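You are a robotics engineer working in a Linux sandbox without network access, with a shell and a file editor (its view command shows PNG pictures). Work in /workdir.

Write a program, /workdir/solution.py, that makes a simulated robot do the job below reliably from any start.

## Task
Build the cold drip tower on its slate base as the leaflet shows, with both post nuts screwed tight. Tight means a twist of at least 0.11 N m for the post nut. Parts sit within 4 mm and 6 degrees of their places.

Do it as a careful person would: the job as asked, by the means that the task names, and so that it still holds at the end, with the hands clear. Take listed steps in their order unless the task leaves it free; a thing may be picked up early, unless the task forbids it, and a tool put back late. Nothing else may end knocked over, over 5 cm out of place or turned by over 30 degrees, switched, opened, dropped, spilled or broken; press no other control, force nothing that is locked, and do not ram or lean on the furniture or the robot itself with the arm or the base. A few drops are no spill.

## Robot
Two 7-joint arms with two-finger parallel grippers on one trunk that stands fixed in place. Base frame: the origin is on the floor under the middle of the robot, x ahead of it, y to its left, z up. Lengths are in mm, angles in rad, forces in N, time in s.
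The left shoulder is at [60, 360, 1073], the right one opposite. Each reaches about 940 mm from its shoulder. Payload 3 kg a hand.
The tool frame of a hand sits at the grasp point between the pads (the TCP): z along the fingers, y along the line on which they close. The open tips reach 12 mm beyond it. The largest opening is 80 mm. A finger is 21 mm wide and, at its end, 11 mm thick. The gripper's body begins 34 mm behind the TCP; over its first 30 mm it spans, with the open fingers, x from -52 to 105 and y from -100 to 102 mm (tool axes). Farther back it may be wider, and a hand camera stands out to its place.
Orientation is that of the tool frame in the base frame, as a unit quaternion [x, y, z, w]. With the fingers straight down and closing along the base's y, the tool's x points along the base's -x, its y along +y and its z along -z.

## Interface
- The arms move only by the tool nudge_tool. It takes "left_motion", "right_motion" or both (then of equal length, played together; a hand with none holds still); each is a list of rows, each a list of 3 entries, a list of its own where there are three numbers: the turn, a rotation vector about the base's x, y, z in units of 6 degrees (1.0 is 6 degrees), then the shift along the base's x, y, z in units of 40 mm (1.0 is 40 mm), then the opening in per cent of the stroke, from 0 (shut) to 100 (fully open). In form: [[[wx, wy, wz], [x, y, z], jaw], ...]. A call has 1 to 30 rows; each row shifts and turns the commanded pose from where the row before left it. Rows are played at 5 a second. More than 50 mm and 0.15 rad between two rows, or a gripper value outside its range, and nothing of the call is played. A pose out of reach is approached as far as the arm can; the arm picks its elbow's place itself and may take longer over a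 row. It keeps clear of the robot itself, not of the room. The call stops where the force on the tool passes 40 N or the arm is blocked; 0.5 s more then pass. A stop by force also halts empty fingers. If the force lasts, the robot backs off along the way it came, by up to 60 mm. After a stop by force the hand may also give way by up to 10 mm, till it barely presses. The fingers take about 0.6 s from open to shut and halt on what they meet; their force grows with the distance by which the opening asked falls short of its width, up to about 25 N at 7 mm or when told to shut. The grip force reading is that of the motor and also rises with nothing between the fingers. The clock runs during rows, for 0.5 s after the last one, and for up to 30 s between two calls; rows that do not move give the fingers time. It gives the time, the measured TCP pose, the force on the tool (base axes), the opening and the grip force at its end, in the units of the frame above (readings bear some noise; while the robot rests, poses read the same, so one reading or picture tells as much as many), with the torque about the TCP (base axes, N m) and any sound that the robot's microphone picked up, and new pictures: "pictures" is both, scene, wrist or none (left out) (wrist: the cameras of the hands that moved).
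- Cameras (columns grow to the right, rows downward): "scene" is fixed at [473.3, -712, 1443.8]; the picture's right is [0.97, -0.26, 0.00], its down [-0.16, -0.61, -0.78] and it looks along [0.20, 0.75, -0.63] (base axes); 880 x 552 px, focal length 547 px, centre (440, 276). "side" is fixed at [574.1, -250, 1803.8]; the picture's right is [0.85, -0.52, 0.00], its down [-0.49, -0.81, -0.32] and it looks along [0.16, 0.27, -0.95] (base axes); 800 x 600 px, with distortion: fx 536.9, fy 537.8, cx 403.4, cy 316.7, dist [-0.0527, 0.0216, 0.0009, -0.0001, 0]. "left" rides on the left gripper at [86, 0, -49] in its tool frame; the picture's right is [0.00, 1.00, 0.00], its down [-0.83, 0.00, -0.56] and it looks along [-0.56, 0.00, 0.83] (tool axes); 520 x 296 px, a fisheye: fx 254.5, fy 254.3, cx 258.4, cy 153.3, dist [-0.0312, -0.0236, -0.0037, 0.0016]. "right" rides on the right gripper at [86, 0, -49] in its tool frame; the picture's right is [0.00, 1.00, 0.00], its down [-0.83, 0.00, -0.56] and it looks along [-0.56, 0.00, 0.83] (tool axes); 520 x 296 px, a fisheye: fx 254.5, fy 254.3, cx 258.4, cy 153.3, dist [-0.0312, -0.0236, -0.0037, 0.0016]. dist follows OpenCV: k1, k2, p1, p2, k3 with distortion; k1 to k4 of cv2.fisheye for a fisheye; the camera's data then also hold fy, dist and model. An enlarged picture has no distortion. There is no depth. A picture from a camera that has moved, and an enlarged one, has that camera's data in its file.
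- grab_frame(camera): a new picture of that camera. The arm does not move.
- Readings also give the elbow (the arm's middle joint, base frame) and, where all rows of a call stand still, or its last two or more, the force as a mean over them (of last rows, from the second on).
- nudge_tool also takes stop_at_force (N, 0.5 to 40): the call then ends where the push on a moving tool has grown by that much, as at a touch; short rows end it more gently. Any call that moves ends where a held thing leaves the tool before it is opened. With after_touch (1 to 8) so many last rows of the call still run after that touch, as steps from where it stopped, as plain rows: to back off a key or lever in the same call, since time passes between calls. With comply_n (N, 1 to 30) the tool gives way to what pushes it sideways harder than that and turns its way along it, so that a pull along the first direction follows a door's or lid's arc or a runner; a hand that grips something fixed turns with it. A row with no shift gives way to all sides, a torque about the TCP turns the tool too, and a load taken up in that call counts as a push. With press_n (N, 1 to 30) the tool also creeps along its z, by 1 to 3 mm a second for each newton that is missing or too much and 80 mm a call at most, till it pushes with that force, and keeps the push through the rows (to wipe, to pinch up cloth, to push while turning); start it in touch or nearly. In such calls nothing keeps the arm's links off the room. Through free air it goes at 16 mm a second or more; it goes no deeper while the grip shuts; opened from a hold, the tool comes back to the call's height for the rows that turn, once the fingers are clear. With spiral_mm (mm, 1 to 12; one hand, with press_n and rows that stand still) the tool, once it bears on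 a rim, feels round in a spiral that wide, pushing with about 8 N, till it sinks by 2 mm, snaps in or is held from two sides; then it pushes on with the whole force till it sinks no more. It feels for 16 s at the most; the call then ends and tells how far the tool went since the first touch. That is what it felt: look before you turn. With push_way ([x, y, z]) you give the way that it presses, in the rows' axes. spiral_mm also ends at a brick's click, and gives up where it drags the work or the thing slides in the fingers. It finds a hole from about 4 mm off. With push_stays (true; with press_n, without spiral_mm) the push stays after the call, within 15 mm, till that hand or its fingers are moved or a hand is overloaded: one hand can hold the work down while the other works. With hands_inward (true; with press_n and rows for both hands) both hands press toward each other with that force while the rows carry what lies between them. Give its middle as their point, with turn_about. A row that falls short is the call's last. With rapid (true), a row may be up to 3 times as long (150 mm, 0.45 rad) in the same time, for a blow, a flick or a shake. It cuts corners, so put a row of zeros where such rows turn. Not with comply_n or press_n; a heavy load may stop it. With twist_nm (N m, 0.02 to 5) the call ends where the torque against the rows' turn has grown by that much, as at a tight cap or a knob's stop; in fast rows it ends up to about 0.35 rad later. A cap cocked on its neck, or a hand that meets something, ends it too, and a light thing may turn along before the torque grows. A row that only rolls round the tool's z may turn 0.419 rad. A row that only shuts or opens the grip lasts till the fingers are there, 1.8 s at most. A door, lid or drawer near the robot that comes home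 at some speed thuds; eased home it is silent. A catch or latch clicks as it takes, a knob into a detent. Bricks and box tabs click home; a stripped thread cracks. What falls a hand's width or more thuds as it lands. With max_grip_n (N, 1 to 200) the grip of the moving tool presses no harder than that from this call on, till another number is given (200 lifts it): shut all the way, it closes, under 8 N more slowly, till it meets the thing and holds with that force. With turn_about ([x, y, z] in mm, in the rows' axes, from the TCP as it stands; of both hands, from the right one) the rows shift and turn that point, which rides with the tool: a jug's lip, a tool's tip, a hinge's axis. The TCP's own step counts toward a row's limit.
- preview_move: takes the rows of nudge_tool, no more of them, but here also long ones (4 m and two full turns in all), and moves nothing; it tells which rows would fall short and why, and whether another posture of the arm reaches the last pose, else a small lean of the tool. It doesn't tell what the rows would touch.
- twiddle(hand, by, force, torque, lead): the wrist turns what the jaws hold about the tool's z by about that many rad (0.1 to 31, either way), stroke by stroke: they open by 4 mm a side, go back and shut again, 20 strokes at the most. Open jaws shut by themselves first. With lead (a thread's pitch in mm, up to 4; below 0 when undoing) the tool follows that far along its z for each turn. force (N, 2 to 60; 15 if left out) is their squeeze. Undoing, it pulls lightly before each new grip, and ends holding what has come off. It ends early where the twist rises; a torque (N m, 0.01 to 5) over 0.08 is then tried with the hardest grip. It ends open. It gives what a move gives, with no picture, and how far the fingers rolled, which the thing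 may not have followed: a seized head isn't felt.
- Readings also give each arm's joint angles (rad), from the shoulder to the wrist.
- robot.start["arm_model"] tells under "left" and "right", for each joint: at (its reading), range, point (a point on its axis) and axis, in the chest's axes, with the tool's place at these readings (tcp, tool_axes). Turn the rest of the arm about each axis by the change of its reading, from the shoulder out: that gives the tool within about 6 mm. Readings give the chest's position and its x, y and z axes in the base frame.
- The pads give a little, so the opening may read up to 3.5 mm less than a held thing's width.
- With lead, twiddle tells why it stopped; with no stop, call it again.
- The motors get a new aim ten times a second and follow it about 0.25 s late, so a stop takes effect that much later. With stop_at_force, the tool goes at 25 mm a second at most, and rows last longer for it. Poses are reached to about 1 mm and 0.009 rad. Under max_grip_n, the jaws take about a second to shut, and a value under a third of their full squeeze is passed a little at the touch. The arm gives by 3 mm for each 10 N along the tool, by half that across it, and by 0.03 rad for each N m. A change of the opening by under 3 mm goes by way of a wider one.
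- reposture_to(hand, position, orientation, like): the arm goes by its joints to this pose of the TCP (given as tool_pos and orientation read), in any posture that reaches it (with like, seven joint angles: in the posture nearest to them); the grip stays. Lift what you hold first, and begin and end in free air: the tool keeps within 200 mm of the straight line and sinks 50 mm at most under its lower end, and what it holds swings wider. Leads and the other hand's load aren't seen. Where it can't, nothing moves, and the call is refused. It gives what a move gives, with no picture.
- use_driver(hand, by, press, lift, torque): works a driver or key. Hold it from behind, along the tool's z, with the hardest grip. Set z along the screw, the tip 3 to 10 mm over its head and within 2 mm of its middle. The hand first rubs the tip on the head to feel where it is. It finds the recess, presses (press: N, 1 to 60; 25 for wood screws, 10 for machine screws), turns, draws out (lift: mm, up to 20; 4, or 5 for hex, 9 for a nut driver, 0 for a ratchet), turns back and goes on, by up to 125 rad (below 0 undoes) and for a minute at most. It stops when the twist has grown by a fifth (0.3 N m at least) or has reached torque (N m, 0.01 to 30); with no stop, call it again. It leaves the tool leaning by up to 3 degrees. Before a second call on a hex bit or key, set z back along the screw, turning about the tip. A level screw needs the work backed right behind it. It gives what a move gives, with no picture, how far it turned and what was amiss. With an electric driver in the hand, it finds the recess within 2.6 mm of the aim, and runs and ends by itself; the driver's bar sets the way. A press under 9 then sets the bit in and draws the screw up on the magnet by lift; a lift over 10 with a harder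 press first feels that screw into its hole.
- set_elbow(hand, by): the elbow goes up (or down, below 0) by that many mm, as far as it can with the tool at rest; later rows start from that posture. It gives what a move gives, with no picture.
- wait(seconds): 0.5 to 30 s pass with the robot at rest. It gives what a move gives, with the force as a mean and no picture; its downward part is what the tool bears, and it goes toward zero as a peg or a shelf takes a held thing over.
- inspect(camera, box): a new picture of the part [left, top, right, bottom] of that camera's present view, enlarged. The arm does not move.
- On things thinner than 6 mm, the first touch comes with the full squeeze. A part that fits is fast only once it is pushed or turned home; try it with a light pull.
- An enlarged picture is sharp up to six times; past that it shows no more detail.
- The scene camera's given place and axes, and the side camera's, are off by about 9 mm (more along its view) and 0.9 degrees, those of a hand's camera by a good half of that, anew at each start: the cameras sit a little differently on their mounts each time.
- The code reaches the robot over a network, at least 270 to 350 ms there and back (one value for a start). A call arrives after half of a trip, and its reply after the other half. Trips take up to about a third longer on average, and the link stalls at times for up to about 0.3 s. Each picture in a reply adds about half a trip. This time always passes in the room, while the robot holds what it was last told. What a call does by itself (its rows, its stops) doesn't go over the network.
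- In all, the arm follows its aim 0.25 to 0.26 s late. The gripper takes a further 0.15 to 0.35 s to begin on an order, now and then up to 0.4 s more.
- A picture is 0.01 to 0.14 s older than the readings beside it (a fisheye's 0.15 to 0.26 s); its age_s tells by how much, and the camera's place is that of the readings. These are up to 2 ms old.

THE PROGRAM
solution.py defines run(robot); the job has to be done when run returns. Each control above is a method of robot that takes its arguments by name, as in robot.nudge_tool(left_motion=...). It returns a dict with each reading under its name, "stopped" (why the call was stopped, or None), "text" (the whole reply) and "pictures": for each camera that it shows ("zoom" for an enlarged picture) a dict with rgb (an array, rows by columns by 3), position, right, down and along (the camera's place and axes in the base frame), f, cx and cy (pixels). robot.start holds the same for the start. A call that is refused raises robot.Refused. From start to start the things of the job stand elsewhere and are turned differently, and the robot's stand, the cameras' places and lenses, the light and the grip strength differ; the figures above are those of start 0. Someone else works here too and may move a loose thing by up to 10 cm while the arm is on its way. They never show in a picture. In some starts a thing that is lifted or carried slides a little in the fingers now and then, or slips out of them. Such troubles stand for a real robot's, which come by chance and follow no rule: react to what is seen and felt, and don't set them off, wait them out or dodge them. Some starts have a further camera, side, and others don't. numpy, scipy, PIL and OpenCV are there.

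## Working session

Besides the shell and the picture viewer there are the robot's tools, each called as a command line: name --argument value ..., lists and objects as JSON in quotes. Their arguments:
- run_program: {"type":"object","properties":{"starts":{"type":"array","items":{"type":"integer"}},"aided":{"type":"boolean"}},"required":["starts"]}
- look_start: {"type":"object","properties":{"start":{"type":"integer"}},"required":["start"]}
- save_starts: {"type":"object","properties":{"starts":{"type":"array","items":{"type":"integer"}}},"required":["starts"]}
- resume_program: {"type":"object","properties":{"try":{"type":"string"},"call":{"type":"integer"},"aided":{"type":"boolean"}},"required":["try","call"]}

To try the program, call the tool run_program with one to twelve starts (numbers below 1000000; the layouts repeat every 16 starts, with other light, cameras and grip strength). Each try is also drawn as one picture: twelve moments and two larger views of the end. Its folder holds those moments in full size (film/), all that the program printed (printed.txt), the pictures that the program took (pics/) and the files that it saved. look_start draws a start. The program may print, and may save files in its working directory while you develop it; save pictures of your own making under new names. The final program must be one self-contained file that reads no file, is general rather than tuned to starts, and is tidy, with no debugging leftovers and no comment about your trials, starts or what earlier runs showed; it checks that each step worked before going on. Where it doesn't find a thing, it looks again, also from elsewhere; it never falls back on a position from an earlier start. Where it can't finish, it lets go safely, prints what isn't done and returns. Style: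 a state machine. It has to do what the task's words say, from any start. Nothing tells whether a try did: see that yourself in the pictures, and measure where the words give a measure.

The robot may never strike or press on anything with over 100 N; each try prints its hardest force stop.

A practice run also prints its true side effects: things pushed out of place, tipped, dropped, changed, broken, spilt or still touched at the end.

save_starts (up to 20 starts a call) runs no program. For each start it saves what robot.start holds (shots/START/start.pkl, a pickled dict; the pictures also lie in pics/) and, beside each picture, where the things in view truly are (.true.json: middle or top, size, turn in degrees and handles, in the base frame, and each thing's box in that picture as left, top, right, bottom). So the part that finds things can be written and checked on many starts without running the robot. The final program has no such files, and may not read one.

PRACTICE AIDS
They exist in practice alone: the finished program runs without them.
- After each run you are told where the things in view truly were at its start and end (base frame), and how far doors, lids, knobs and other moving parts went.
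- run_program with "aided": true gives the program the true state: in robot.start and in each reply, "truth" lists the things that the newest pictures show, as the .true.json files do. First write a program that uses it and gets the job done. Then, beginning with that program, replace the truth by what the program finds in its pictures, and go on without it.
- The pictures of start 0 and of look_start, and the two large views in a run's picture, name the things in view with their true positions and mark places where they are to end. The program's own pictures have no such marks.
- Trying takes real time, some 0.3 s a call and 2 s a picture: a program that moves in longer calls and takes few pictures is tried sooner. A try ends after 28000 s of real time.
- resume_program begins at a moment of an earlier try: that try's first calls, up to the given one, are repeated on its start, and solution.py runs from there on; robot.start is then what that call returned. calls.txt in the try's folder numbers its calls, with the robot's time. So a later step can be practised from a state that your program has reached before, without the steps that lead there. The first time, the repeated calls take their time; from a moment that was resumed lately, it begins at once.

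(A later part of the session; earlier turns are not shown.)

```bash
cd /workdir && cat src/10_head.py src/20_shapes.py src/30_parts.py
```

```text
"""Builds the cold drip tower of the leaflet with two arms and their hand cameras.

The parts are found by fitting their outlines to enlarged pictures of the hand cameras. Each is
then fetched along a path that is checked against a model of the room, measured once more in the
fingers, lowered into its seat by feel, and checked by its height and by a picture.
Lengths are in mm, angles in rad, forces in N; poses are 4 x 4 matrices in the base frame.
"""
import contextlib
import itertools
from dataclasses import dataclass
from functools import cached_property

import cv2
import numpy as np
from scipy.optimize import least_squares
from scipy.sparse.csgraph import dijkstra
from scipy.spatial.transform import Rotation

# ------------------------------------------------------------------------------------- geometry

UP = np.array([0.0, 0.0, 1.0])
DOWNWARD = np.diag([-1.0, 1.0, -1.0])
DEG = np.pi / 180


def norm(v):
    return np.linalg.norm(v, axis=-1)


def unit(v):
    return v / (norm(v)[..., None] + 1e-12)


def dot(a, b):
    return np.sum(a * b, axis=-1)


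def across(v, axis):
    """The part of v that is square to a unit axis."""
    return v - dot(v, axis)[..., None] * axis


def wrap(angle):
    return (angle + np.pi) % (2 * np.pi) - np.pi


def turn(vector):
    vector = np.asarray(vector, float)
    return Rotation.from_rotvec(vector.reshape(-1, 3)).as_matrix().reshape(vector.shape + (3,))


def turn_vector(rotation):
    return Rotation.from_matrix(rotation).as_rotvec()


def turn_between(a, b):
    """The least rotation that takes the unit vector a to b."""
    axis = np.cross(a, b)
    return turn(unit(axis) * np.arctan2(norm(axis), dot(a, b))[..., None])


def frame(position=(0, 0, 0), rotation=np.eye(3)):
    position, rotation = np.asarray(position, float), np.asarray(rotation, float)
    pose = np.zeros(np.broadcast_shapes(position.shape[:-1], rotation.shape[:-2]) + (4, 4))
    pose[..., :3, :3], pose[..., :3, 3], pose[..., 3, 3] = rotation, position, 1
    return pose


def inverse(pose):
    return np.linalg.inv(pose)


def apply(pose, points):
    """Points (n, 3) under one pose, or under each of many."""
    return points @ np.swapaxes(pose[..., :3, :3], -1, -2) + pose[..., None, :3, 3]


def spot(pose, height=0.0):
    """The point at that height on the z axis of a pose."""
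    return pose[..., :3, 3] + height * pose[..., :3, 2]


def shifted(pose, shift):
    return frame(spot(pose) + shift, pose[..., :3, :3])


def lean(pose):
    return np.arccos(np.clip(pose[..., 2, 2], -1, 1))


def heading(pose):
    return np.arctan2(pose[..., 1, 0], pose[..., 0, 0])


def grid(*axes):
    return np.array(list(itertools.product(*axes)), float)


def box_around(point, reach):
    return point + grid(*[[-r, r] for r in np.broadcast_to(reach, 3)])


def steps(reach, step):
    """Evenly spaced values from -reach to reach."""
    n = int(np.ceil(reach / step))
    return np.arange(-n, n + 1) * step


# --------------------------------------------------------------------------------------- shapes

class Turned:
    """A solid of revolution about z, given by its outline as (radius, height) corners."""

    CELL = 0.25

    def __init__(self, outline, clear=False, unseen=()):
        self.outline = np.array(outline, float)
        self.radius, self.height = self.outline.max(axis=0)
        self.clear = clear
        self.rims = np.array([c for c in outline if c[0] > 0 and c not in unseen], float)
        sides = [(a, b) for a, b in zip(outline, outline[1:])
                 if b[1] - a[1] > min(2 * abs(b[0] - a[0]), 9) and min(a[0], b[0]) > 0]
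        self.sides = np.array(sides, float).reshape(-1, 2, 2)
        size = (int(self.height / self.CELL) + 3, int(self.radius / self.CELL) + 3)
        self.solid = np.zeros(size, np.uint8)
        corners = np.round((self.outline / self.CELL + [-0.5, 0.5]) * 16).astype(np.int32)
        cv2.fillPoly(self.solid, [corners], 1, shift=4)
        axis_side = cv2.copyMakeBorder(self.solid, 0, 0, 2, 0, cv2.BORDER_REPLICATE)
        self.solid = cv2.erode(axis_side, np.ones((3, 3)))[:, 2:].astype(bool)
        self.solid[[0, -1]] = self.solid[:, -1] = False
        self.drums = self._drums()

    def _drums(self):
        """A stack of cylinders (radius, bottom, top) that holds the solid."""
        drums = []
        for a, b in zip(self.outline, self.outline[1:]):
            radius = max(a[0], b[0])
            if b[1] <= a[1]:
                continue
            if drums and abs(drums[-1][0] - radius) < 1 and drums[-1][2] == a[1]:
                drums[-1] = (max(radius, drums[-1][0]), drums[-1][1], b[1])
            else:
                drums.append((radius, a[1], b[1]))
        return drums

    def holds(self, points):
        radius = np.hypot(points[..., 0], points[..., 1]) / self.CELL
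        row = np.clip(points[..., 2] / self.CELL + 1, 0, self.solid.shape[0] - 1)
        return self.solid[row.astype(int), np.minimum(radius, self.solid.shape[1] - 1).astype(int)]

    def distance(self, points):
        radius, least = np.hypot(points[..., 0], points[..., 1]), np.inf
        for r, bottom, top in self.drums:
            out, over = radius - r, np.abs(points[..., 2] - (bottom + top) / 2) - (top - bottom) / 2
            gap = np.hypot(np.maximum(out, 0), np.maximum(over, 0))
            least = np.minimum(least, gap + np.minimum(np.maximum(out, over), 0))
        return least

    def edges(self, eye, spacing):
        """Points and directions of the rims, and of the sides as they stand out against an eye."""
        lines = [circle(0, 0, z, r, spacing) for r, z in self.rims]
        away = np.hypot(eye[0], eye[1])
        for (r0, z0), (r1, z1) in self.sides:
            at_eye = r0 + (r1 - r0) * (eye[2] - z0) / (z1 - z0)
            if away > 1.2 * abs(at_eye):
                for sign in (-1, 1):
                    angle = np.arctan2(eye[1], eye[0]) + sign * np.arccos(at_eye / away)
                    way = np.array([np.cos(angle), np.sin(angle), 0])
                    lines.append(segment(way * r0 + UP * z0, way * r1 + UP * z1, spacing))
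        return tuple(np.concatenate(part) for part in zip(*lines))

    @cached_property
    def marks(self):
        """A few points, spread through the solid, at which to judge its colour."""
        heights, radii = np.nonzero(self.solid)
        bulk = np.cumsum(radii + 1.0)
        chosen = np.searchsorted(bulk, (np.arange(14) + 0.5) / 14 * bulk[-1])
        angle, radii = 2.4 * np.arange(14), 0.9 * radii[chosen]
        return self.CELL * np.column_stack([radii * np.cos(angle), radii * np.sin(angle), heights[chosen]])

    def hull(self, border):
        """Points that enclose the solid with a border."""
        return np.vstack([circle(0, 0, z, self.radius + border, 10)[0] for z in (-border, self.height + border)])

    def depth(self, up):
        """How far the solid reaches below its middle when up, in its own frame, points upward."""
        return np.max(self.outline[:, 0] * np.hypot(up[0], up[1]) - (self.outline[:, 1] - self.height / 2) * up[2])

    def leans(self):
        """The angles from upright at which the solid can rest on a table."""
        hull = cv2.convexHull(np.vstack([self.outline, self.outline * [-1, 1]]).astype(np.float32))[:, 0]
        sides = np.roll(hull, -1, axis=0) - hull
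        return np.unique(np.abs(np.arctan2(sides[:, 1], sides[:, 0]))[norm(sides) > 9.5].round(2))

    @cached_property
    def balls(self):
        """Spheres (x, y, z, radius) that stand for the solid while it is carried."""
        balls = []
        for r, bottom, top in self.drums:
            size = min(r, 8.0) if r > 14 else r
            inset = min(0.7 * size, (top - bottom) / 2)
            count = 1 if size == r else 12
            for z in np.linspace(bottom + inset, top - inset, int((top - bottom) / 12) + 1):
                for angle in np.arange(count) * 2 * np.pi / count:
                    balls.append([(r - size) * np.cos(angle), (r - size) * np.sin(angle), z, size])
        return np.array(balls)


class Slab:
    """A block, long along x, with round holes (x, radius) and raised rims (radius, height)."""

    clear = False

    def __init__(self, length, width, height, holes, rims=()):
        self.half = np.array([length, width, height]) / 2
        self.height, self.radius = height, np.hypot(length, width) / 2
        self.holes, self.rims = holes, rims
        x, y, z = self.half
        self.balls = grid(np.linspace(5 - x, x - 5, 15), [5 - y, 0, y - 5], [z], [z + 1])
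        self.marks = grid(np.linspace(8 - x, x - 8, 6), [8 - y, y - 8], [height])

    def distance(self, points):
        out = np.abs(points - UP * self.half[2]) - self.half
        return norm(np.maximum(out, 0)) + np.minimum(out.max(axis=-1), 0)

    def holds(self, points):
        inside = self.distance(points) < -0.25
        for x, r in self.holes:
            inside &= np.hypot(points[..., 0] - x, points[..., 1]) > r + 0.25
        return inside

    def edges(self, eye, spacing):
        corners = self.half * [[1, 1, 2], [1, -1, 2], [-1, -1, 2], [-1, 1, 2]]
        lines = [segment(a * level, b * level, 2 * spacing)
                 for a, b in zip(corners, np.roll(corners, 1, axis=0))
                 for level in ([1, 1, 1], [1, 1, 0])[:1 if self.rims else 2]]
        lines += [circle(x, 0, self.height, r, spacing / 2) for x, r in self.holes]
        lines += [circle(0, 0, z, r, spacing) for r, z in self.rims]
        return tuple(np.concatenate(part) for part in zip(*lines))

    def hull(self, border):
        return box_around(UP * self.half[2], self.half + border)

    def depth(self, up):
        return self.half @ np.abs(up)

    def leans(self):
        return [0.0]


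def circle(x, y, z, radius, spacing):
    count = max(8, int(2 * np.pi * radius / spacing))
    angle = np.arange(count) * 2 * np.pi / count
    way = np.stack([np.cos(angle), np.sin(angle), 0 * angle], axis=1)
    return np.array([x, y, z]) + radius * way, np.cross(UP, way)


def segment(a, b, spacing):
    count = max(1, int(norm(b - a) / spacing))
    share = (np.arange(count)[:, None] + 0.5) / count
    return a + share * (b - a), np.tile(unit(b - a), (count, 1))


def in_the_way(shape, points, eye):
    """Whether the shape, in its own frame, lies between each of the points and the eye."""
    way = unit(eye - points)
    middle = UP * shape.height / 2
    reach = np.hypot(shape.radius, shape.height / 2)
    nearest = dot(middle - points, way)
    half = np.sqrt(np.maximum(reach ** 2 - dot(points - middle, points - middle) + nearest ** 2, 0))
    start, end = np.maximum(nearest - half, 0.4), np.minimum(nearest + half, norm(eye - points))
    some = end > start
    share = np.linspace(0, 1, 44) ** 1.7
    along = start[some, None] + share * (end - start)[some, None]
    hidden = np.zeros(len(points), bool)
    hidden[some] = shape.holds(points[some, None] + along[..., None] * way[some, None]).any(axis=1)
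    return hidden


# ---------------------------------------------------------------------------------------- parts

POST_X = 74.0
SHAPES = {
    "base": Slab(200, 110, 30, [(-POST_X, 4.5), (POST_X, 4.5)], [(33.5, 36.2), (31.3, 36.2)]),
    "shelf": Slab(184, 56, 10, [(-POST_X, 4.5), (POST_X, 4.5), (0, 19)]),
    "dark post": Turned([(0, 0), (1.9, 0), (3.8, 3), (3.8, 24), (10.9, 24), (10.9, 142), (3.8, 142),
                         (3.8, 163), (1.9, 166), (0, 166)], unseen=[(3.8, 3), (3.8, 163)]),
    "pale post": Turned([(0, 0), (10.9, 0), (10.9, 118), (3.85, 118), (3.85, 140.5), (3, 142), (0, 142)],
                        unseen=[(3.85, 140.5)]),
    "carafe": Turned([(0, 0), (29, 0), (29, 78), (26.5, 78), (26.5, 5), (0, 5)], clear=True),
    "funnel": Turned([(5, 0), (23.7, 0), (25.7, 2), (25.7, 7), (29, 7), (29, 17), (24, 17), (5, 2)]),
    "glass": Turned([(0, 0), (6, 0), (18, 10), (18, 20), (25, 20), (25, 70), (22.5, 70), (22.5, 24),
                     (0, 24)], clear=True, unseen=[(6, 0), (18, 10), (18, 20)]),
    "basket": Turned([(0, 0), (19.7, 0), (21.7, 2), (21.7, 38), (26, 38), (26, 48), (19, 48), (19, 20),
                      (0, 20)], unseen=[(19, 20), (19.7, 0), (21.7, 38)]),
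    "spreader": Turned([(0, 0), (16.5, 0), (18, 2), (18, 6.8), (26.1, 6.8), (26.1, 9.8), (7, 9.8), (7, 21.9),
                        (0, 21.9)], unseen=[(18, 2)]),
    "nut": Turned([(0, 0), (10.3, 0), (10.3, 5.7), (13.7, 5.7), (13.7, 15.7), (11.05, 19.7), (0, 19.7)]),
    "tank": Turned([(0, 0), (6, 0), (18, 10), (18, 20), (29, 20), (29, 90), (26.5, 90), (26.5, 24),
                    (0, 24)], clear=True, unseen=[(6, 0), (18, 10), (18, 20)]),
    "lid": Turned([(3.5, 0), (24.2, 0), (25.7, 2), (25.7, 7), (29.1, 7), (29.1, 18), (7, 18), (3.5, 14)]),
    "needle": Turned([(0, 0), (0.8, 0), (2.6, 6), (2.6, 88), (8.8, 88), (8.8, 102), (0, 102)],
                     unseen=[(0.8, 0), (2.6, 6)]),
    "shelf rest": Slab(170, 50, 10, []),
    "ring": Turned([(18.7, 0), (24.8, 0), (24.8, 20.3), (18.7, 20.3)], unseen=[(18.7, 0)]),
    "post stand": Turned([(4.5, 0), (13.5, 0), (13.5, 22), (4.5, 22)]),
    "peg": Turned([(0, 0), (4, 0), (4, 14), (0, 14)]),
    "needle stand": Turned([(3.7, 0), (11.4, 0), (11.4, 40), (3.7, 40)]),
    "needle in its stand": Turned([(0, 0), (11.4, 0), (11.4, 40), (2.6, 40), (2.6, 88), (8.8, 88),
                                   (8.8, 102), (0, 102)]),
    "turning hand": Turned([(0, 0), (50, 0), (50, 30), (118, 30), (118, 170), (150, 170), (150, 300), (0, 300)]),
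}
STANDS = {"dark post": "post stand", "pale post": "peg", "needle": "needle stand", "shelf": "shelf rest",
          "glass": "ring", "tank": "ring"}
RAISED = {"shelf": 10.0}

# Lightness, redness and blueness against the mat, and how much the lightness may vary.
TINTS = {
    "dark post": (-1.3, 0.37, -0.3, 0.35), "pale post": (-0.35, 0.1, -0.23, 0.3),
    "shelf": (-1.0, 0.34, -0.26, 0.3), "carafe": (-0.75, 0.28, -0.3, 0.4),
    "funnel": (-0.1, 0.0, 0.0, 0.2), "basket": (-0.7, 0.0, 0.0, 0.5),
    "spreader": (-0.7, 0.48, -0.44, 0.7), "nut": (-1.3, 0.0, 0.05, 0.4),
    "tank": (-0.7, -0.33, 0.31, 0.45), "lid": (-1.05, 0.3, -0.21, 0.3),
    "needle": (-0.65, 0.22, -0.68, 0.55), "needle in its stand": (-0.55, 0.2, -0.38, 0.5),
    "ring": (-0.55, 0.2, -0.3, 0.4),
}


@dataclass(eq=False)
class Thing:
    kind: str
    pose: np.ndarray

    @property
    def shape(self):
        return SHAPES[self.kind]

    @property
    def middle(self):
        return spot(self.pose, self.shape.height / 2)

    def distance(self, points):
        return self.shape.distance((points - spot(self.pose)) @ self.pose[:3, :3])

    def hides(self, points, eye):
        local = apply(inverse(self.pose), np.vstack([points, eye]))
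        return in_the_way(self.shape, local[:-1], local[-1])
```

```bash
cd /workdir && cat src/40_vision.py src/50_room.py src/55_search.py
```

```text
# --------------------------------------------------------------------------------------- vision

class View:
    """An enlarged picture of a hand camera, with the pose of the hand that took it."""

    DIRECTIONS = 8

    def __init__(self, picture, mount, tool, gap):
        self.rgb = picture["rgb"]
        self.size = np.array(self.rgb.shape[1::-1])
        self.focal = picture["f"]
        self.centre = np.array([picture["cx"], picture["cy"]]) - 0.5
        self.stated = camera_pose(picture)
        self.mount, self.tool, self.gap = mount, tool, gap
        self.tone = cv2.GaussianBlur(np.sqrt(self.rgb.astype(np.float32) + 6) * 16, (0, 0), 0.9)
        self._responses = {}

    @property
    def camera(self):
        return self.stated @ self.mount

    def project(self, points, camera=None):
        local = apply(inverse(self.camera if camera is None else camera), points)
        return self.focal * local[..., :2] / np.maximum(local[..., 2:], 1.0) + self.centre

    def cells(self, poses, points):
        """The rows and columns that show some points of a thing, for each of many poses of it."""
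        lens = np.array([[self.focal, 0, self.centre[0] + 0.5], [0, self.focal, self.centre[1] + 0.5], [0, 0, 1]])
        maps = (lens @ (inverse(self.camera) @ poses)[:, :3]).swapaxes(0, 1).astype(np.float32, order="C")
        u, v, depth = maps @ np.vstack([points.T, np.ones(len(points))]).astype(np.float32)
        depth = np.maximum(depth, 1)
        return tuple(np.clip(w / depth, 0, size - 1).astype(int) for w, size in zip((v, u), self.size[::-1].tolist()))

    def scale(self, point):
        """Pixels to the mm at a point."""
        return self.focal / max(20.0, (point - spot(self.camera)) @ self.camera[:3, 2])

    def inside(self, pixels, border=3):
        return np.all((pixels > border) & (pixels < self.size - 1 - border), axis=-1)

    def behind_hand(self, points):
        """Whether the hand's own body or fingers hide each of the points."""
        local = apply(inverse(self.tool), np.vstack([points, spot(self.camera)]))
        eye, way = local[-1], local[:-1] - local[-1]
        way = np.where(np.abs(way) < 1e-6, 1e-6, way)
        hidden, g = np.zeros(len(points), bool), self.gap / 2
        boxes = [((-32, -104, -120), (22, 104, -36))]
        for s in (-1, 1):
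            boxes += [((-11.5, s * (g - 0.5), -12), (11.5, s * (g + 16), 13.5)),
                      ((-13, s * (g + 5), -40), (13, s * (g + 27), -8))]
        for a, b in boxes:
            near, far = (np.array(a) - eye) / way, (np.array(b) - eye) / way
            enter, leave = np.minimum(near, far).max(axis=1), np.maximum(near, far).min(axis=1)
            hidden |= (enter < leave) & (enter < 1) & (leave > 0)
        return hidden

    @cached_property
    def open(self):
        """The pixels that look past the hand, without the picture's border."""
        cells = grid(np.arange(0, self.size[1], 4), np.arange(0, self.size[0], 4))[:, ::-1] + 1.5
        rays = np.column_stack([(cells - self.centre) / self.focal, np.ones(len(cells))])
        free = ~self.behind_hand(apply(self.camera, 400 * rays)).reshape(-1, (self.size[0] + 3) // 4)
        free = cv2.erode(free.astype(np.uint8), np.ones((3, 3)), borderValue=0)
        return cv2.resize(free, tuple(self.size), interpolation=cv2.INTER_NEAREST) > 0

    def sample(self, image, pixels):
        flat = pixels.reshape(-1, pixels.shape[-2], 2).astype(np.float32)
        values = cv2.remap(image, flat[..., 0], flat[..., 1], cv2.INTER_LINEAR,
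                           borderMode=cv2.BORDER_REPLICATE)
        return values.reshape(pixels.shape[:-1] + image.shape[2:])

    def slopes(self):
        """The products xx, xy and yy of the slopes of tone."""
        dx = cv2.Sobel(self.tone, cv2.CV_32F, 1, 0, scale=1 / 8)
        dy = cv2.Sobel(self.tone, cv2.CV_32F, 0, 1, scale=1 / 8)
        return [cv2.GaussianBlur(np.mean(a * b, axis=2), (0, 0), 0.8)
                for a, b in ((dx, dx), (dx, dy), (dy, dy))]

    @cached_property
    def faint(self):
        """The least slope of tone that counts as an edge in this picture."""
        xx, _, yy = self.slopes()
        return max(0.35, 2.5 * np.percentile(np.sqrt(xx + yy), 30))

    @cached_property
    def tints(self):
        """For each pixel its lightness, redness and blueness, as logarithms against the pale mat."""
        colour = np.log(cv2.GaussianBlur(self.rgb, (0, 0), 1.5).astype(np.float32) + 4)
        some = colour[::4, ::4].reshape(-1, 3)
        colour -= np.median(some[some.min(axis=1) >= np.percentile(some.min(axis=1), 75)], axis=0)
        return (colour @ np.array([[1 / 3, 1, 0], [1 / 3, -1, -1], [1 / 3, 0, 1]]))[::2, ::2].astype(np.float32)

    def likeness(self, kind, poses, points):
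        """How much the colour at some points of a thing is that of its kind, and whether they are shown."""
        rows, columns = self.cells(poses, points)
        shown = self.open[rows, columns]
        if kind not in TINTS:
            return shown * 1.0, shown
        *tint, lightness_spread = TINTS[kind]
        miss = (self.tints[rows // 2, columns // 2] - tint) / [lightness_spread, 0.11, 0.11]
        return shown / (1 + (dot(miss, miss) / 4) ** 2), shown

    def response(self, slack, facing, rows, columns):
        """How surely an edge that faces a given way lies within slack pixels of each of many pixels."""
        slack = int(round(slack))
        thin = 1 + min(slack // 2, 2)
        if slack not in self._responses:
            xx, xy, yy = self.slopes()
            strength = np.sqrt(np.hypot(xx - yy, 2 * xy))
            angle = 0.5 * np.arctan2(2 * xy, xx - yy)
            crest = strength / (cv2.dilate(strength, np.ones((3, 3))) + 1e-6)
            sure = strength ** 2 / (strength ** 2 + self.faint ** 2) * crest
            disc = cv2.getStructuringElement(cv2.MORPH_ELLIPSE, (2 * slack + 1,) * 2)
            layers = []
            for k in range(self.DIRECTIONS):
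                fit = np.maximum(np.cos(2 * (angle - k * np.pi / self.DIRECTIONS)), 0) ** 2
                layer = cv2.dilate(sure * np.minimum(1.3 * fit, 1).astype(np.float32), disc)
                layer = cv2.GaussianBlur(layer, (0, 0), 0.5 + 0.4 * slack)
                layer = cv2.resize(layer, tuple(-(-self.size // thin)), interpolation=cv2.INTER_AREA)
                layers.append((255 * layer).astype(np.uint8))
            self._responses[slack] = np.stack(layers)
        direction = np.round(facing / np.pi * self.DIRECTIONS).astype(int) % self.DIRECTIONS
        return self._responses[slack][direction, rows // thin, columns // thin] / 255


def camera_pose(picture):
    axes = np.array([picture["right"], picture["down"], picture["along"]], float).T
    return frame(picture["position"], Rotation.from_matrix(axes).as_matrix())


def outline(view, thing, others=(), pixels_apart=4.0, whole=False):
    """The edges of a thing that a view shows: points in its own frame, pixels and their normals.

    With whole, they include those that lie outside the picture or behind the hand.
    """
    eye = spot(view.camera)
    own_eye = apply(inverse(thing.pose), eye[None])[0]
    points, ways = thing.shape.edges(own_eye, pixels_apart / view.scale(thing.middle))
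    world = apply(thing.pose, points)
    keep = (world - eye) @ view.camera[:3, 2] > 15
    if not whole:
        keep &= view.inside(view.project(world))
        keep[keep] = ~view.behind_hand(world[keep])
    if not thing.shape.clear:
        keep[keep] = ~in_the_way(thing.shape, points[keep], own_eye)
    for other in others:
        if other is not thing and not other.shape.clear and keep.any():
            keep[keep] = ~other.hides(world[keep], eye)
    pixels = view.project(world[keep])
    along = unit(view.project(world[keep] + 0.1 * ways[keep] @ thing.pose[:3, :3].T) - pixels)
    return points[keep], pixels, along[:, ::-1] * [1, -1]


def edge_scores(view, thing, poses, slack, others=(), pixels_apart=9.0, whole=False):
    """The summed edge response of a thing at each of some nearby poses, and the points counted."""
    points, _, normals = outline(view, thing, others, pixels_apart, whole)
    rows, columns = view.cells(poses, points)
    shown = view.open[rows, columns] | (not whole)
    values = view.response(slack * view.scale(thing.middle), np.arctan2(normals[:, 1], normals[:, 0]), rows, columns)
    return (values * shown).sum(axis=1), shown.sum(axis=1)


def find_edges(view, pixels, normals, reach):
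    """How far along each normal the likeliest edge lies, and how sure it is."""
    along = steps(reach + 2, 0.5)
    sideways = normals[:, None, ::-1] * [1, -1]
    line = pixels[:, None] + along[:, None] * normals[:, None]
    tone = sum(view.sample(view.tone, line + s * sideways) for s in (-1.2, 0, 1.2)) / 3
    slope = np.sqrt(np.mean((tone[:, 4:] - tone[:, :-4]) ** 2, axis=2)) / 2
    along, mid = along[3:-3], slope[:, 1:-1]
    crest = (mid >= slope[:, :-2]) & (mid > slope[:, 2:])
    worth = crest * np.sqrt(mid) * np.exp(-0.5 * (along / (0.7 * reach)) ** 2)
    rows, best = np.arange(len(pixels)), worth.argmax(axis=1)
    before, top, after = (slope[rows, best + k] for k in range(3))
    between = np.clip(0.25 * (before - after) / np.minimum(before - 2 * top + after, -1e-6), -0.3, 0.3)
    return along[best] + between, crest[rows, best] * top ** 2 / (top ** 2 + view.faint ** 2)


def fit_edges(views, model, spread, reaches, others=()):
    """Adjusts parameters until outlines lie on the pictures' edges.

    model(parameters) gives a thing and a camera pose for each view; spread says how far from zero
    each parameter is expected to be. Returns the parameters and the share of the outline found.
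    """
    values, share = np.zeros(len(spread)), 0.0
    for reach in reaches:
        matches = []
        for k, (view, (thing, camera)) in enumerate(zip(views, model(values))):
            as_seen = Thing(thing.kind, view.camera @ inverse(camera) @ thing.pose)
            points, pixels, normals = outline(view, as_seen, others)
            if len(points) > 8:
                window = max(1.5, reach * view.scale(as_seen.middle))
                offsets, sure = find_edges(view, pixels, normals, window)
                matches.append((k, points, pixels + offsets[:, None] * normals, normals, sure, window))
        if not matches:
            return values, 0.0

        def misses(values):
            state = model(values)
            return [dot(views[k].project(apply(state[k][0].pose, points), state[k][1]) - found, normals)
                    for k, points, found, normals, _, _ in matches]

        for _ in range(3):
            weights = [np.sqrt(m[4] / (1 + (miss / max(0.6, 0.3 * m[5])) ** 2)) / 3
                       for m, miss in zip(matches, misses(values))]

            def cost(values):
                return np.concatenate([w * miss for w, miss in zip(weights, misses(values))]
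                                      + [values / spread])

            now = cost(values)
            slope = np.stack([(cost(values + d) - now) / d.sum() for d in np.diag(spread) * 1e-3], axis=1)
            values = values - np.linalg.lstsq(slope, now, rcond=None)[0]
        hits = np.concatenate([m[4] * (np.abs(miss) < 1.3) for m, miss in zip(matches, misses(values))])
        share = hits.sum() / max(len(hits), 50)
    return values, share


def nudged(pose, pivot, axes, change):
    """A pose after a shift and a turn about a pivot, both given along axes; also for many."""
    rotation = turn(change[..., 3:] @ axes.T)
    position = pivot + change[..., :3] @ axes.T + rotation @ (spot(pose) - pivot)
    return frame(position, rotation @ pose[:3, :3])


def locate(views, thing, search, spread, others=(), pivot=None, axes=np.eye(3), step=1.0):
    """Finds a thing near its pose: first over a grid of changes, then by fitting its edges.

    search and spread give, for three shifts and three turns, how far to look and how far the fit
    may stray. Returns the thing as found and the share of its outline that was seen.
    """
    pivot = thing.middle if pivot is None else pivot
    others = [other for other in others if other is not thing]
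    lever = max(thing.shape.radius, thing.shape.height / 1.5)
    changes = grid(*[steps(reach, step if k < 3 else step / lever) for k, reach in enumerate(search)])
    poses = nudged(thing.pose, pivot, axes, changes)
    scores = sum(edge_scores(view, thing, poses, 0.4 * step, others)[0] for view in views)
    best = np.argmax(scores * (1 - 0.04 * norm(changes / (np.array(search) + 1e-6)) ** 2))
    start, pivot = poses[best], pivot + axes @ changes[best, :3]
    free = np.flatnonzero(spread)

    def model(values):
        change = np.zeros(6)
        change[free] = values
        moved = Thing(thing.kind, nudged(start, pivot, axes, change))
        return [(moved, view.camera) for view in views]

    reaches = np.geomspace(1.2 * step, 0.4, 3 + int(step))
    values, share = fit_edges(views, model, np.array(spread, float)[free], reaches, others)
    return model(values)[0][0], share


def calibrate(views, base):
    """Finds the base's pose and how the cameras of the views truly sit; returns how well that fits."""
    mounts = list({id(view.mount): view.mount for view in views}.values())
    which = [[mount is view.mount for mount in mounts].index(True) for view in views]
    spread = np.array([12, 12, 4, 0.05] + [6, 6, 9, 0.012, 0.012, 0.012, 0.003] * len(mounts))

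    def unpack(values):
        pose = frame(spot(base.pose) + values[:3], turn(values[3] * UP) @ base.pose[:3, :3])
        return pose, [frame(v[:3], turn(v[3:6]) / [1 + v[6], 1 + v[6], 1]) for v in values[4:].reshape(-1, 7)]

    def model(values):
        pose, errors = unpack(values + first)
        return [(Thing("base", pose), view.stated @ errors[k]) for view, k in zip(views, which)]

    marks = grid([-POST_X, 0, POST_X], [-30, 30], [base.shape.height])
    search, loose = [30, 30, 33, 0, 0, 0], [4, 4, 6, 0.02, 0.02, 0.02]
    seen = [view.project(apply(locate([view], base, search, loose, step=3)[0].pose, marks)) for view in views]

    def misses(values):
        return np.concatenate([(view.project(apply(thing.pose, marks), camera) - pixels).ravel() / 3
                               for view, (thing, camera), pixels in zip(views, model(values), seen)]
                              + [values / spread])

    first = np.zeros(len(spread))
    first = least_squares(misses, first, x_scale=spread, loss="soft_l1").x
    values, share = fit_edges(views, model, spread, (2.0, 1.2, 0.8, 0.6))
    base.pose, errors = unpack(values + first)
    for mount, error in zip(mounts, errors):
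        mount[:] = error
    return share


# ----------------------------------------------------------------------------- room and routes

TABLE_HEIGHT = 748.0
MAT_MIDDLE, MAT_HALF, MAT_THICKNESS = np.array([71.0, 0]), np.array([210.0, 380]), 8.0
AMPLE = 40.0
TRAVEL_GAP = 22.0
FINGER_BALLS = 12
STATE_SCALE = np.array([1, 1, 1, 200, 200, 200.0])
< truncated lines 295-335 >
...trix(many[:, :3, :3] @ DOWNWARD).as_euler("ZXY"), spot(many) - self.shoulder
        about = np.arctan2(out[:, 1], out[:, 0]) + self.side * (self.ROLL_MIDDLE + self.posture(many)[2])
        angles[:, 0] = about + wrap(angles[:, 0] - about)
        return np.column_stack([spot(many), angles]).reshape(poses.shape[:-2] + (6,))

    def posture(self, poses):
        """For each tool pose: the joints' leeway (about mm), spheres along the forearm, and the wrist's roll."""
        axis, hub = poses[:, :3, 2], spot(poses, -self.HAND)
        back = unit(across(self.shoulder + 300 * UP - hub, axis))
        for _ in range(5):
            wrist = hub + self.WRIST * back
            span, way = norm(wrist - self.shoulder), unit(wrist - self.shoulder)
            up = unit(across(UP, way))
            along = np.minimum((span ** 2 + self.UPPER ** 2 - self.FORE ** 2) / (2 * span), self.UPPER)
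            elbow = self.shoulder + along[:, None] * way
            elbow += np.sqrt(np.maximum(self.UPPER ** 2 - along ** 2, 0))[:, None] * up
            line = unit(wrist - elbow)
            top = unit(across(up, line))
            forearm = line * np.cos(self.DROP) - top * np.sin(self.DROP)
            back = -unit(across(forearm, axis))
        bend = np.arccos(np.clip(dot(forearm, axis), -1, 1))
        twist = np.arccos(np.clip(-dot(unit(across(axis, forearm)), unit(across(top, forearm))), -1, 1))
        roll = np.arctan2(dot(np.cross(back, poses[:, :3, 0]), axis), dot(back, poses[:, :3, 0]))
        roll = wrap(-self.side * roll - self.ROLL_MIDDLE)
        outward = dot(elbow - self.shoulder, unit(across(way, UP)))
        angles = np.min([bend - 0.25, 2.6 - bend, 2.0 - twist, self.ROLL_RANGE - 0.12 - np.abs(roll)], axis=0)
        leeway = np.min([self.UPPER + self.FORE - span, outward - 25, 200 * angles], axis=0)
        inward = -self.side * unit(np.cross(forearm, axis))
        centres = [wrist - s * forearm + k * inward for s, k in
                   ((0, 0), (55, 0), (110, 0), (165, 0), (220, 0), (280, 0), (0, 78), (55, 78), (110, 70))]
        return leeway, np.stack(centres + [(hub + wrist) / 2 - 18 * axis], axis=1), roll


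class Room:
    """The table with its things, the leaflet behind them and the wall shelf above."""

    def __init__(self):
        self.things = []
        self.base = None
        self.shaken = False

    @property
    def floor(self):
        return TABLE_HEIGHT if self.base is None else spot(self.base.pose)[2]

    @property
    def middle(self):
        """The middle of the mat, seen from above."""
        return np.zeros(2) if self.base is None else spot(self.base.pose)[:2] + MAT_MIDDLE

    def add(self, thing, with_stand):
        """Notes a thing; one that stands is set exactly upright, on its stand if it has one."""
        self.things.append(thing)
        if lean(thing.pose) < 4 * DEG:
            foot = np.append(thing.middle[:2], self.level(thing.middle))
            rotation = turn(heading(thing.pose) * UP)
            raised = RAISED.get(thing.kind, 0)
            thing.pose = frame(foot + raised * (spot(thing.pose)[2] - foot[2] > raised / 2) * UP, rotation)
            if with_stand and STANDS.get(thing.kind, "ring") != "ring":
                self.things.append(Thing(STANDS[thing.kind], frame(foot, rotation)))

    def without(self, *things):
        return [thing for thing in self.things if thing not in things]

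    def beyond_mat(self, points):
        """How far each point lies outside the mat, seen from above; below 0 inside."""
        if self.base is None:
            return np.full(points.shape[:-1], -AMPLE)
        return (np.abs(points[..., :2] - self.middle) - MAT_HALF).max(axis=-1)

    def level(self, points):
        """The height of the mat or the table under each point."""
        return self.floor - MAT_THICKNESS * (self.beyond_mat(points) > 0)

    def ground(self, points):
        """The distance of each point from the mat and the table."""
        up, out = points[..., 2] - self.floor, self.beyond_mat(points) - 1
        return np.minimum(up + MAT_THICKNESS, np.where(out > 0, np.hypot(out, np.maximum(up, 0)), up))

    def places(self, step, border=28):
        """Points all over the mat and the strip of table round it."""
        return self.middle + grid(*[steps(half + border, step) for half in MAT_HALF])

    def walls(self, points):
        if self.base is None:
            return np.full(points.shape[:-1], AMPLE * 10)
        out, up = points[..., 0] - spot(self.base.pose)[0], points[..., 2] - self.floor
        before, below = 150 - out, 515 - up
        shelf = np.hypot(np.maximum(before, 0), np.maximum(below, 0)) + np.minimum(np.maximum(before, below), 0)
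        return np.minimum(shelf, 0.93 * (290 + 0.4 * up - out))

    def gaps(self, centres, radii, things):
        """The gap between each of many spheres and the nearest of some things, up to AMPLE."""
        least, radii = np.full(centres.shape[:-1], AMPLE), np.broadcast_to(radii, centres.shape[:-1])
        low = (centres - radii[..., None]).reshape(-1, 3).min(axis=0)
        high = (centres + radii[..., None]).reshape(-1, 3).max(axis=0)
        for thing in things:
            middle, reach = thing.middle, np.hypot(thing.shape.radius, thing.shape.height / 2) + AMPLE
            if np.all((middle > low - reach) & (middle < high + reach)):
                apart = centres - middle
                near = np.einsum("...i,...i", apart, apart) < (radii + reach) ** 2
                least[near] = np.minimum(least[near], thing.distance(centres[near]) - radii[near])
        return least

    def margins(self, limb, poses, gap, things, load=None):
        """For each tool pose: the least of the well known gaps, which are those of the fingers and
        those to the table; the least of all other gaps; and the leeway of the joints."""
        leeway, links, _ = limb.posture(poses)
        fine, rough, some = np.full(len(poses), -AMPLE), np.full(len(poses), -AMPLE), leeway > 0
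        if some.any():
            balls = hand_balls(gap) if load is None else np.vstack([hand_balls(gap), load])
            centres = np.concatenate([apply(poses[some], balls[:, :3]), links[some]], axis=1)
            radii = np.concatenate([balls[:, 3], Limb.LINK_RADII])
            over_floor = self.ground(centres) - radii
            over_floor[:, :FINGER_BALLS] = np.where(over_floor[:, :FINGER_BALLS] > 0.5, AMPLE, -1)
            other_arm = limb.side * centres[..., 1] + 340 - radii
            gaps = np.min([self.gaps(centres, radii, things), self.walls(centres) - radii, other_arm], axis=0)
            fine[some] = np.minimum(gaps[:, :FINGER_BALLS].min(axis=1), over_floor.min(axis=1))
            rough[some] = gaps[:, FINGER_BALLS:].min(axis=1)
        return fine, rough, leeway

    def clearance(self, limb, poses, gap, things, load=None):
        """For each tool pose, the least gap of arm, hand and load, and the leeway of the joints."""
        fine, rough, leeway = self.margins(limb, poses, gap, things, load)
        return np.minimum(fine, rough), leeway

    def route(self, limb, start, goal, gap, things, load=None):
        """States that lead from start to goal clear of everything, by preference high up; or None."""
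        end_gaps, end_leeway = self.clearance(limb, tool_poses(np.array([start, goal])), gap, things, load)
        if end_leeway[1] <= 0 or end_gaps[1] < 0:
            return None

        def free(states):
            clear, leeway = self.clearance(limb, tool_poses(states), gap, things, load)
            away = norm((states[:, None] - [start, goal]) * STATE_SCALE)
            wanted = np.minimum(travel_gap, (end_gaps - 1.5 + 0.0055 * travel_gap * away).min(axis=1))
            return ((clear >= wanted) & (leeway > 0)) | (away[:, 0] < 12)

        for count, travel_gap in ((60, TRAVEL_GAP), (300, TRAVEL_GAP), (300, TRAVEL_GAP / 2), (900, TRAVEL_GAP / 3)):
            nodes = self._waypoints(limb, start, goal, count)
            nodes = np.vstack([start, goal, nodes[free(nodes)][:count // 5 + 30]])
            apart = nodes[:, None] - nodes
            low = np.clip((self.floor + 210 - nodes[:, 2]) / 120, 0, 1)
            cost = norm(apart * STATE_SCALE) + 1.5 * norm(apart[..., :2]) * (low[:, None] + low) + 50
            known = set()
            for _ in range(count * 2):
                total, before = dijkstra(cost, indices=0, return_predecessors=True)
                if np.isinf(total[1]):
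                    break
                chain = [1]
                while chain[0]:
                    chain.insert(0, before[chain[0]])
                for a, b in zip(chain, chain[1:]):
                    if (a, b) not in known:
                        samples = int(norm(apart[a, b] * STATE_SCALE) / 9) + 2
                        if not free(np.linspace(nodes[a], nodes[b], samples)).all():
                            cost[a, b] = cost[b, a] = 0
                            break
                        known.add((a, b))
                else:
                    return nodes[chain]
        return None

    def _waypoints(self, limb, start, goal, count):
        ends = np.array([start, goal])
        heights = [start[2], goal[2]] + list(self.floor + np.array([170, 215, 280, 350, 420]))
        plain = [[*place[:2], z, *way[3:]] for z in heights for place in ends for way in ends]
        chance = np.random.default_rng(count)
        mixed = start + (goal - start) * np.clip(chance.uniform(-0.4, 1.4, (count, 6)), 0, 1)
        mixed[:, :3] += chance.uniform([-170, -130, -20], [30, 130, 240], (count, 3))
        mixed[:, 3] += chance.normal(0, 0.5, count) * (np.arange(count) % 3 == 0)
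        return np.vstack([plain, mixed])


# --------------------------------------------------------------------------------------- search

def resting(kind, rotation, places, level):
    """Poses of a kind, turned so, with its middle over places and its lowest point at a level."""
    shape = SHAPES[kind]
    height = np.broadcast_to(level + shape.depth(rotation[2]), places.shape[:-1])
    middles = np.concatenate([places, height[..., None]], axis=-1)
    return frame(middles - rotation[:, 2] * shape.height / 2, rotation)


def attitudes(kind, upright):
    """Rotations in which a kind stands, or else in which it may lean or lie."""
    shape, lengthwise = SHAPES[kind], turn(90 * DEG * UP)
    if isinstance(shape, Slab):
        return [lengthwise] if upright else list(turn(np.outer(np.arange(0, 180, 4) * DEG, UP)))
    if upright:
        return [lengthwise]
    lever, rotations = max(shape.height / 2, shape.radius / 2), []
    for angle in [20 * DEG] + [angle for angle in shape.leans() if angle > 0.1]:
        count = 1 + int(2 * np.pi * lever * abs(np.sin(angle)) / (3 + lever / 16))
        rotations += [turn(2 * np.pi * k / count * UP) @ turn([0, angle, 0]) for k in range(count)]
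    return rotations


def end_for_end(thing):
    """A lying thing the other way round, with its longest part in the same place."""
    _, bottom, top = max(thing.shape.drums, key=lambda drum: drum[2] - drum[1])
    return Thing(thing.kind, thing.pose @ frame((bottom + top) * UP, DOWNWARD))


def sightings(views, kind, poses, slack):
    """How much of its outline and colour the views show for a kind at many equally turned poses."""
    sums, shape = np.zeros((4, len(poses))), SHAPES[kind]
    tiles = np.floor((spot(poses) - spot(poses).min(axis=0))[:, :2] / 112) @ [1000, 1]
    for tile in np.unique(tiles):
        some = tiles == tile
        there = Thing(kind, poses[some].mean(axis=0))
        for view in views:
            scale = view.scale(there.middle)
            if view.inside(view.project(there.middle[None]), -56 * scale)[0]:
                apart = scale * np.clip(max(shape.radius, shape.height / 3) / 3.5, 4, 10)
                sums[:2, some] += edge_scores(view, there, poses[some], slack, (), apart, True)
                sums[2:, some] += np.sum(view.likeness(kind, poses[some], shape.marks), axis=2)
    return sums[0] / (sums[1] + 15) * np.sqrt(sums[2] / (sums[3] + 1))


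def overlaps(thing, others):
    """Whether a thing would fill the same space as another that it can't stand in."""
    balls = apply(thing.pose, thing.shape.balls[:, :3])
    return any(np.min(other.distance(balls) - thing.shape.balls[:, 3]) < -7 for other in others
               if STANDS.get(thing.kind) != other.kind and STANDS.get(other.kind) != thing.kind)


def credit(views, thing, share):
    """How well the views bear out a thing of which that share of the outline was found."""
    like, shown = np.sum([view.likeness(thing.kind, thing.pose[None], thing.shape.marks) for view in views],
                         axis=(0, 2, 3))
    return share * np.sqrt(like / (shown + 1))


def promising(views, kind, room, places, others):
    """Those places over which the views show something of a kind's colour that is no known thing."""
    shape = SHAPES[kind]
    points = np.column_stack([places, room.level(places) + min(shape.radius, shape.height / 2)])
    like, shown = np.sum([view.likeness(kind, frame()[None], points) for view in views], axis=(0, 2))
    worth = like / (shown + 0.5) * (room.gaps(points, 0.0, others) > 0.5 * min(shape.radius, shape.height))
    return places[np.argsort(-worth)[:800]]


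def search(views, kind, room, places, others, upright=True, count=4):
    """The likeliest things of a kind over some places, best first, each with its credit."""
    if not views:
        return []
    if kind == "needle" and upright:
        stands = [other for other in others if other.kind != STANDS[kind]]
        return [(Thing(kind, thing.pose), worth)
                for thing, worth in search(views, "needle in its stand", room, places, stands)]
    if not upright and kind in TINTS:
        places = promising(views, kind, room, places, others)
    guesses = []
    for rotation in attitudes(kind, upright):
        poses = resting(kind, rotation, places, room.level(places) + RAISED.get(kind, 0) * upright)
        scores = sightings(views, kind, poses, 2.4 if upright else 3.0)
        for _ in range(25 if upright else 6):
            best = scores.argmax()
            guesses.append((scores[best], Thing(kind, poses[best])))
            scores[norm(places - places[best]) < 22] = 0
    guesses = [thing for score, thing in sorted(guesses, key=lambda guess: -guess[0])
               if score > 0.15 and not overlaps(thing, others)]
    found = []
    for guess in guesses[:count if upright else 3 * count]:
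        showing = [view for view in views if view.inside(view.project(guess.middle[None]), 10)[0]]
        swing = 0.03 if upright else 0.2
        spread = [2, 2, 1 if upright else 4, swing, swing, swing]
        if showing:
            thing, share = locate(showing, guess, [3, 3, 0 if upright else 6, 0, 0, 0], spread, others, step=1.5)
            found.append((thing, credit(showing, thing, share)))
    return sorted(found, key=lambda pair: -pair[1])
```

```bash
cd /workdir && cat src/60_arm.py
```

```text
# ----------------------------------------------------------------------------------------- arms

FULL_OPENING = 80.0
CAMERA_PLACE = (86.0, 0.0, -49.4)
SAG_PER_NEWTON = 0.55


class Trouble(Exception):
    """Something did not go as meant."""


class Arm:
    """One arm with its hand, its camera and what it holds."""

    def __init__(self, robot, name, room):
        self.robot, self.name, self.room = robot, name, room
        start = robot.start
        self.limb = Limb(np.add(start["chest position"], start["arm_model"][name]["point"][0]))
        self.other = self.held = self.grip = self.width = None
        self.shunned = []
        self.misreading, self.lag = np.zeros(3), np.zeros(3)
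        self.read(start)
        self.aim, self.opening = self.tool, FULL_OPENING
        self.lens = start["pictures"][name]
        self.eye = frame(CAMERA_PLACE, (inverse(self.tool) @ camera_pose(self.lens))[:3, :3])
        self.mount = np.eye(4)
        self.rest = tool_poses(np.array([575, 520 * self.limb.side, 1090, 0, 0, 0]))

    def read(self, reply):
        rotation = Rotation.from_quat(reply[self.name + "_orientation"]).as_matrix()
        self.reading = np.array(reply[self.name + "_tool_pos"])
        self.tool = frame(self.reading - self.misreading, rotation)
        self.joints = reply[self.name + "_joint angles"]
        self.gap = reply[self.name + "_finger_gap"]
        if self.held:
            self.held.pose = self.tool @ self.grip

    def hold(self, thing):
        """Notes that a thing, at its present pose, is in the fingers."""
        self.held, self.grip, self.width = thing, inverse(self.tool) @ thing.pose, self.gap

    @property
    def load(self):
        if self.held:
            balls = self.held.shape.balls
            return np.column_stack([apply(self.grip, balls[:, :3]), balls[:, 3]])
        return None

    @property
    def sweep(self):
        """The space that the hand fills when it rolls."""
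        return Thing("turning hand", self.tool @ frame(rotation=DOWNWARD))

    def clearance(self, poses):
        things = self.room.without(self.held)
        return self.room.clearance(self.limb, poses, max(self.gap, self.opening), things, self.load)

    def play(self, poses, **options):
        """Moves the hand through poses, one to a row; returns why it was stopped, or None."""
        for first in range(0, len(poses), 30):
            rows = []
            for pose in poses[first:first + 30]:
                spin = turn_vector(pose[:3, :3] @ self.aim[:3, :3].T) / (6 * DEG)
                shift = (spot(pose) - spot(self.aim)) / 40
                rows.append([spin.tolist(), shift.tolist(), 100 * self.opening / FULL_OPENING])
                self.aim = pose
            reply = self.robot.nudge_tool(**{self.name + "_motion": rows}, **options)
            self.read(reply)
            self.room.shaken |= any(word in reply["text"] for word in ("thud", "crash", "leant"))
            miss, pressed = spot(self.tool) - spot(self.aim), options.get("press_n", 0)
            cut_short = reply["stopped"] or norm(miss) > 12
            if cut_short or pressed:
                sag = 0 if cut_short else SAG_PER_NEWTON * pressed
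                self.aim = shifted(self.tool, sag * self.tool[:3, 2] - self.lag)
            else:
                self.lag += 0.5 * (np.clip(miss, -3, 3) - self.lag)
                self.aim = shifted(self.aim, miss - np.clip(miss, -3, 3))
            if self.held and self.gap < self.width - 5:
                self.held = None
                raise Trouble(f"the {self.name} hand has lost what it held")
            if cut_short:
                return reply["stopped"] or "it fell short"
        return None

    def glide(self, states, last=3.0):
        """Moves from the present aim through states, slowing at each and near things; the last row is that long."""
        rows = [states[0]]
        for k, (a, b) in enumerate(zip(states, states[1:])):
            length, ending = stride(a, b), last if k == len(states) - 2 else 5.0
            count = int(np.ceil(max(1, length * np.pi / 2 / 38, np.pi / 2 * np.sqrt(length / ending))))
            rows += [a + (b - a) * (1 - np.cos(np.pi * (n + 1) / count)) / 2 for n in range(count)]
        longest = np.maximum(1.9 * self.clearance(tool_poses(np.array(rows)))[0], 10)
        rows = [np.linspace(a, b, int(stride(a, b) / most) + 2)[1:]
                for a, b, most in zip(rows, rows[1:], np.minimum(longest[1:], longest[:-1]))]
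        stopped = self.play(tool_poses(np.vstack(rows)))
        if stopped:
            raise Trouble(f"the {self.name} arm was held up: {stopped}")

    def go(self, pose, last=3.0):
        """Moves straight to a pose."""
        self.glide(self.limb.state(np.array([self.aim, pose])), last)

    def route(self, pose, *hands):
        start, goal = self.limb.state(np.array([self.aim, pose]))
        things = self.room.without(self.held) + list(hands)
        return self.room.route(self.limb, start, goal, max(self.gap, self.opening), things, self.load)

    def follow(self, pose, last):
        states = self.route(pose, self.other.sweep)
        if states is None:
            raise Trouble(f"the {self.name} arm finds no clear way")
        self.glide(states, last)

    def travel(self, pose, last=3.0):
        """Moves to a pose round whatever is in the way; an arm that twists on the way is set right first."""
        try:
            self.follow(pose, last)
        except Trouble:
            if abs(self.joints[2]) < 1.3:
                raise
        if abs(self.joints[2]) >= 1.3:
            self.retire()
            self.follow(pose, last)

    def retire(self):
        """Goes to rest, and takes up the plain posture there."""
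        if norm(spot(self.aim) - spot(self.rest)) > 30:
            self.follow(self.rest, last=8.0)
        if abs(self.joints[2]) > 0.4:
            out = spot(self.rest) - self.limb.shoulder
            swing = -self.limb.side * np.arctan2(out[1], out[0])
            with contextlib.suppress(self.robot.Refused):
                self.read(self.robot.reposture_to(
                    hand=self.name, position=spot(self.rest).tolist(), like=[swing, 0, 0, 2.05, 0, 1.1, swing],
                    orientation=Rotation.from_matrix(self.rest[:3, :3]).as_quat().tolist()))
                self.aim = self.rest

    def feel(self, shift, force, step=2.0):
        """Moves by a shift in short rows until the hand meets that force; tells whether it did."""
        count = int(np.ceil(norm(shift) / step))
        poses = shifted(self.aim, np.outer(np.arange(1, count + 1) / count, shift))
        return bool(self.play(poses, stop_at_force=force))

    def steer(self, pose, force):
        """Brings the hand itself, and not just its aim, to a pose nearby; tells whether it met that force."""
        shift = spot(pose) - self.lag - spot(self.aim)
        spin = turn_vector(pose[:3, :3] @ self.tool[:3, :3].T)
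        count = int(np.ceil(max(norm(shift) / 2.5, norm(spin) / 0.02))) + 1
        share = np.sin(np.arange(1, count + 1) / count * np.pi / 2)[:, None]
        poses = frame(spot(self.aim) + share * shift, turn(share * spin) @ self.aim[:3, :3])
        return bool(self.play(poses, stop_at_force=force))

    def roll(self, angle, step, **options):
        """Rolls the hand about its own z, as far as the wrist goes; returns why it was stopped, or None."""
        wound = -self.limb.side * (self.joints[6] - Limb.ROLL_MIDDLE)
        angle = np.clip(wound + angle, 0.25 - Limb.ROLL_RANGE, Limb.ROLL_RANGE - 0.25) - wound
        angles = np.linspace(0, angle, int(abs(angle) / step) + 2)[1:]
        return self.play(self.aim @ frame(rotation=turn(np.outer(angles, UP))), **options)

    def set_jaws(self, opening):
        self.opening = min(opening, FULL_OPENING)
        self.play(np.array([self.aim]))

    def look(self, points):
        """An enlarged picture that takes in some points."""
        local = apply(inverse(self.tool @ self.eye @ self.mount), points)
        slant = np.minimum(np.arctan2(norm(local[:, :2]), local[:, 2]), 1.2)
        spread = slant * np.polyval([*self.lens["dist"][::-1], 1], slant ** 2)
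        pixels = unit(local[:, :2]) * spread[:, None] * self.lens["f"] + [self.lens["cx"], self.lens["cy"]]
        size = np.array(self.lens["rgb"].shape[1::-1])
        low, high = np.clip(pixels.min(axis=0), 0, size - 40), np.clip(pixels.max(axis=0), 40, size)
        return self.look_at_box([*low, *np.maximum(high, low + 40)])

    def look_at_box(self, box):
        """An enlarged picture of a box of pixels; it is taken anew while the hand still settles."""
        for _ in range(4):
            picture = self.robot.inspect(camera=self.name, box=[int(edge) for edge in box])["pictures"]["zoom"]
            before, self.tool = self.tool, camera_pose(picture) @ inverse(self.eye)
            drift = inverse(before) @ self.tool
            if norm(spot(drift)) < 1.6 and norm(turn_vector(drift[:3, :3])) < 0.23 * DEG:
                break
        self.misreading += 0.4 * (self.reading - spot(self.tool) - self.misreading)
        if self.held:
            self.held.pose = self.tool @ self.grip
        return View(picture, self.mount, self.tool, self.gap)

    def look_at(self, *things, border=6.0):
        """An enlarged picture of some things."""
        return self.look(np.vstack([apply(thing.pose, thing.shape.hull(border)) for thing in things]))

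    def viewpoints(self, point, distance, yaws, tilts):
        """Tool poses from which the camera has a point in the part of its view clear of the fingers."""
        poses = tool_poses(grid([0], [0], [0], yaws, [0], tilts))
        sight = apply(self.eye, distance * np.array([[0, -np.sin(9 * DEG), np.cos(9 * DEG)]]))
        return shifted(poses, point - apply(poses, sight)[:, 0])
```

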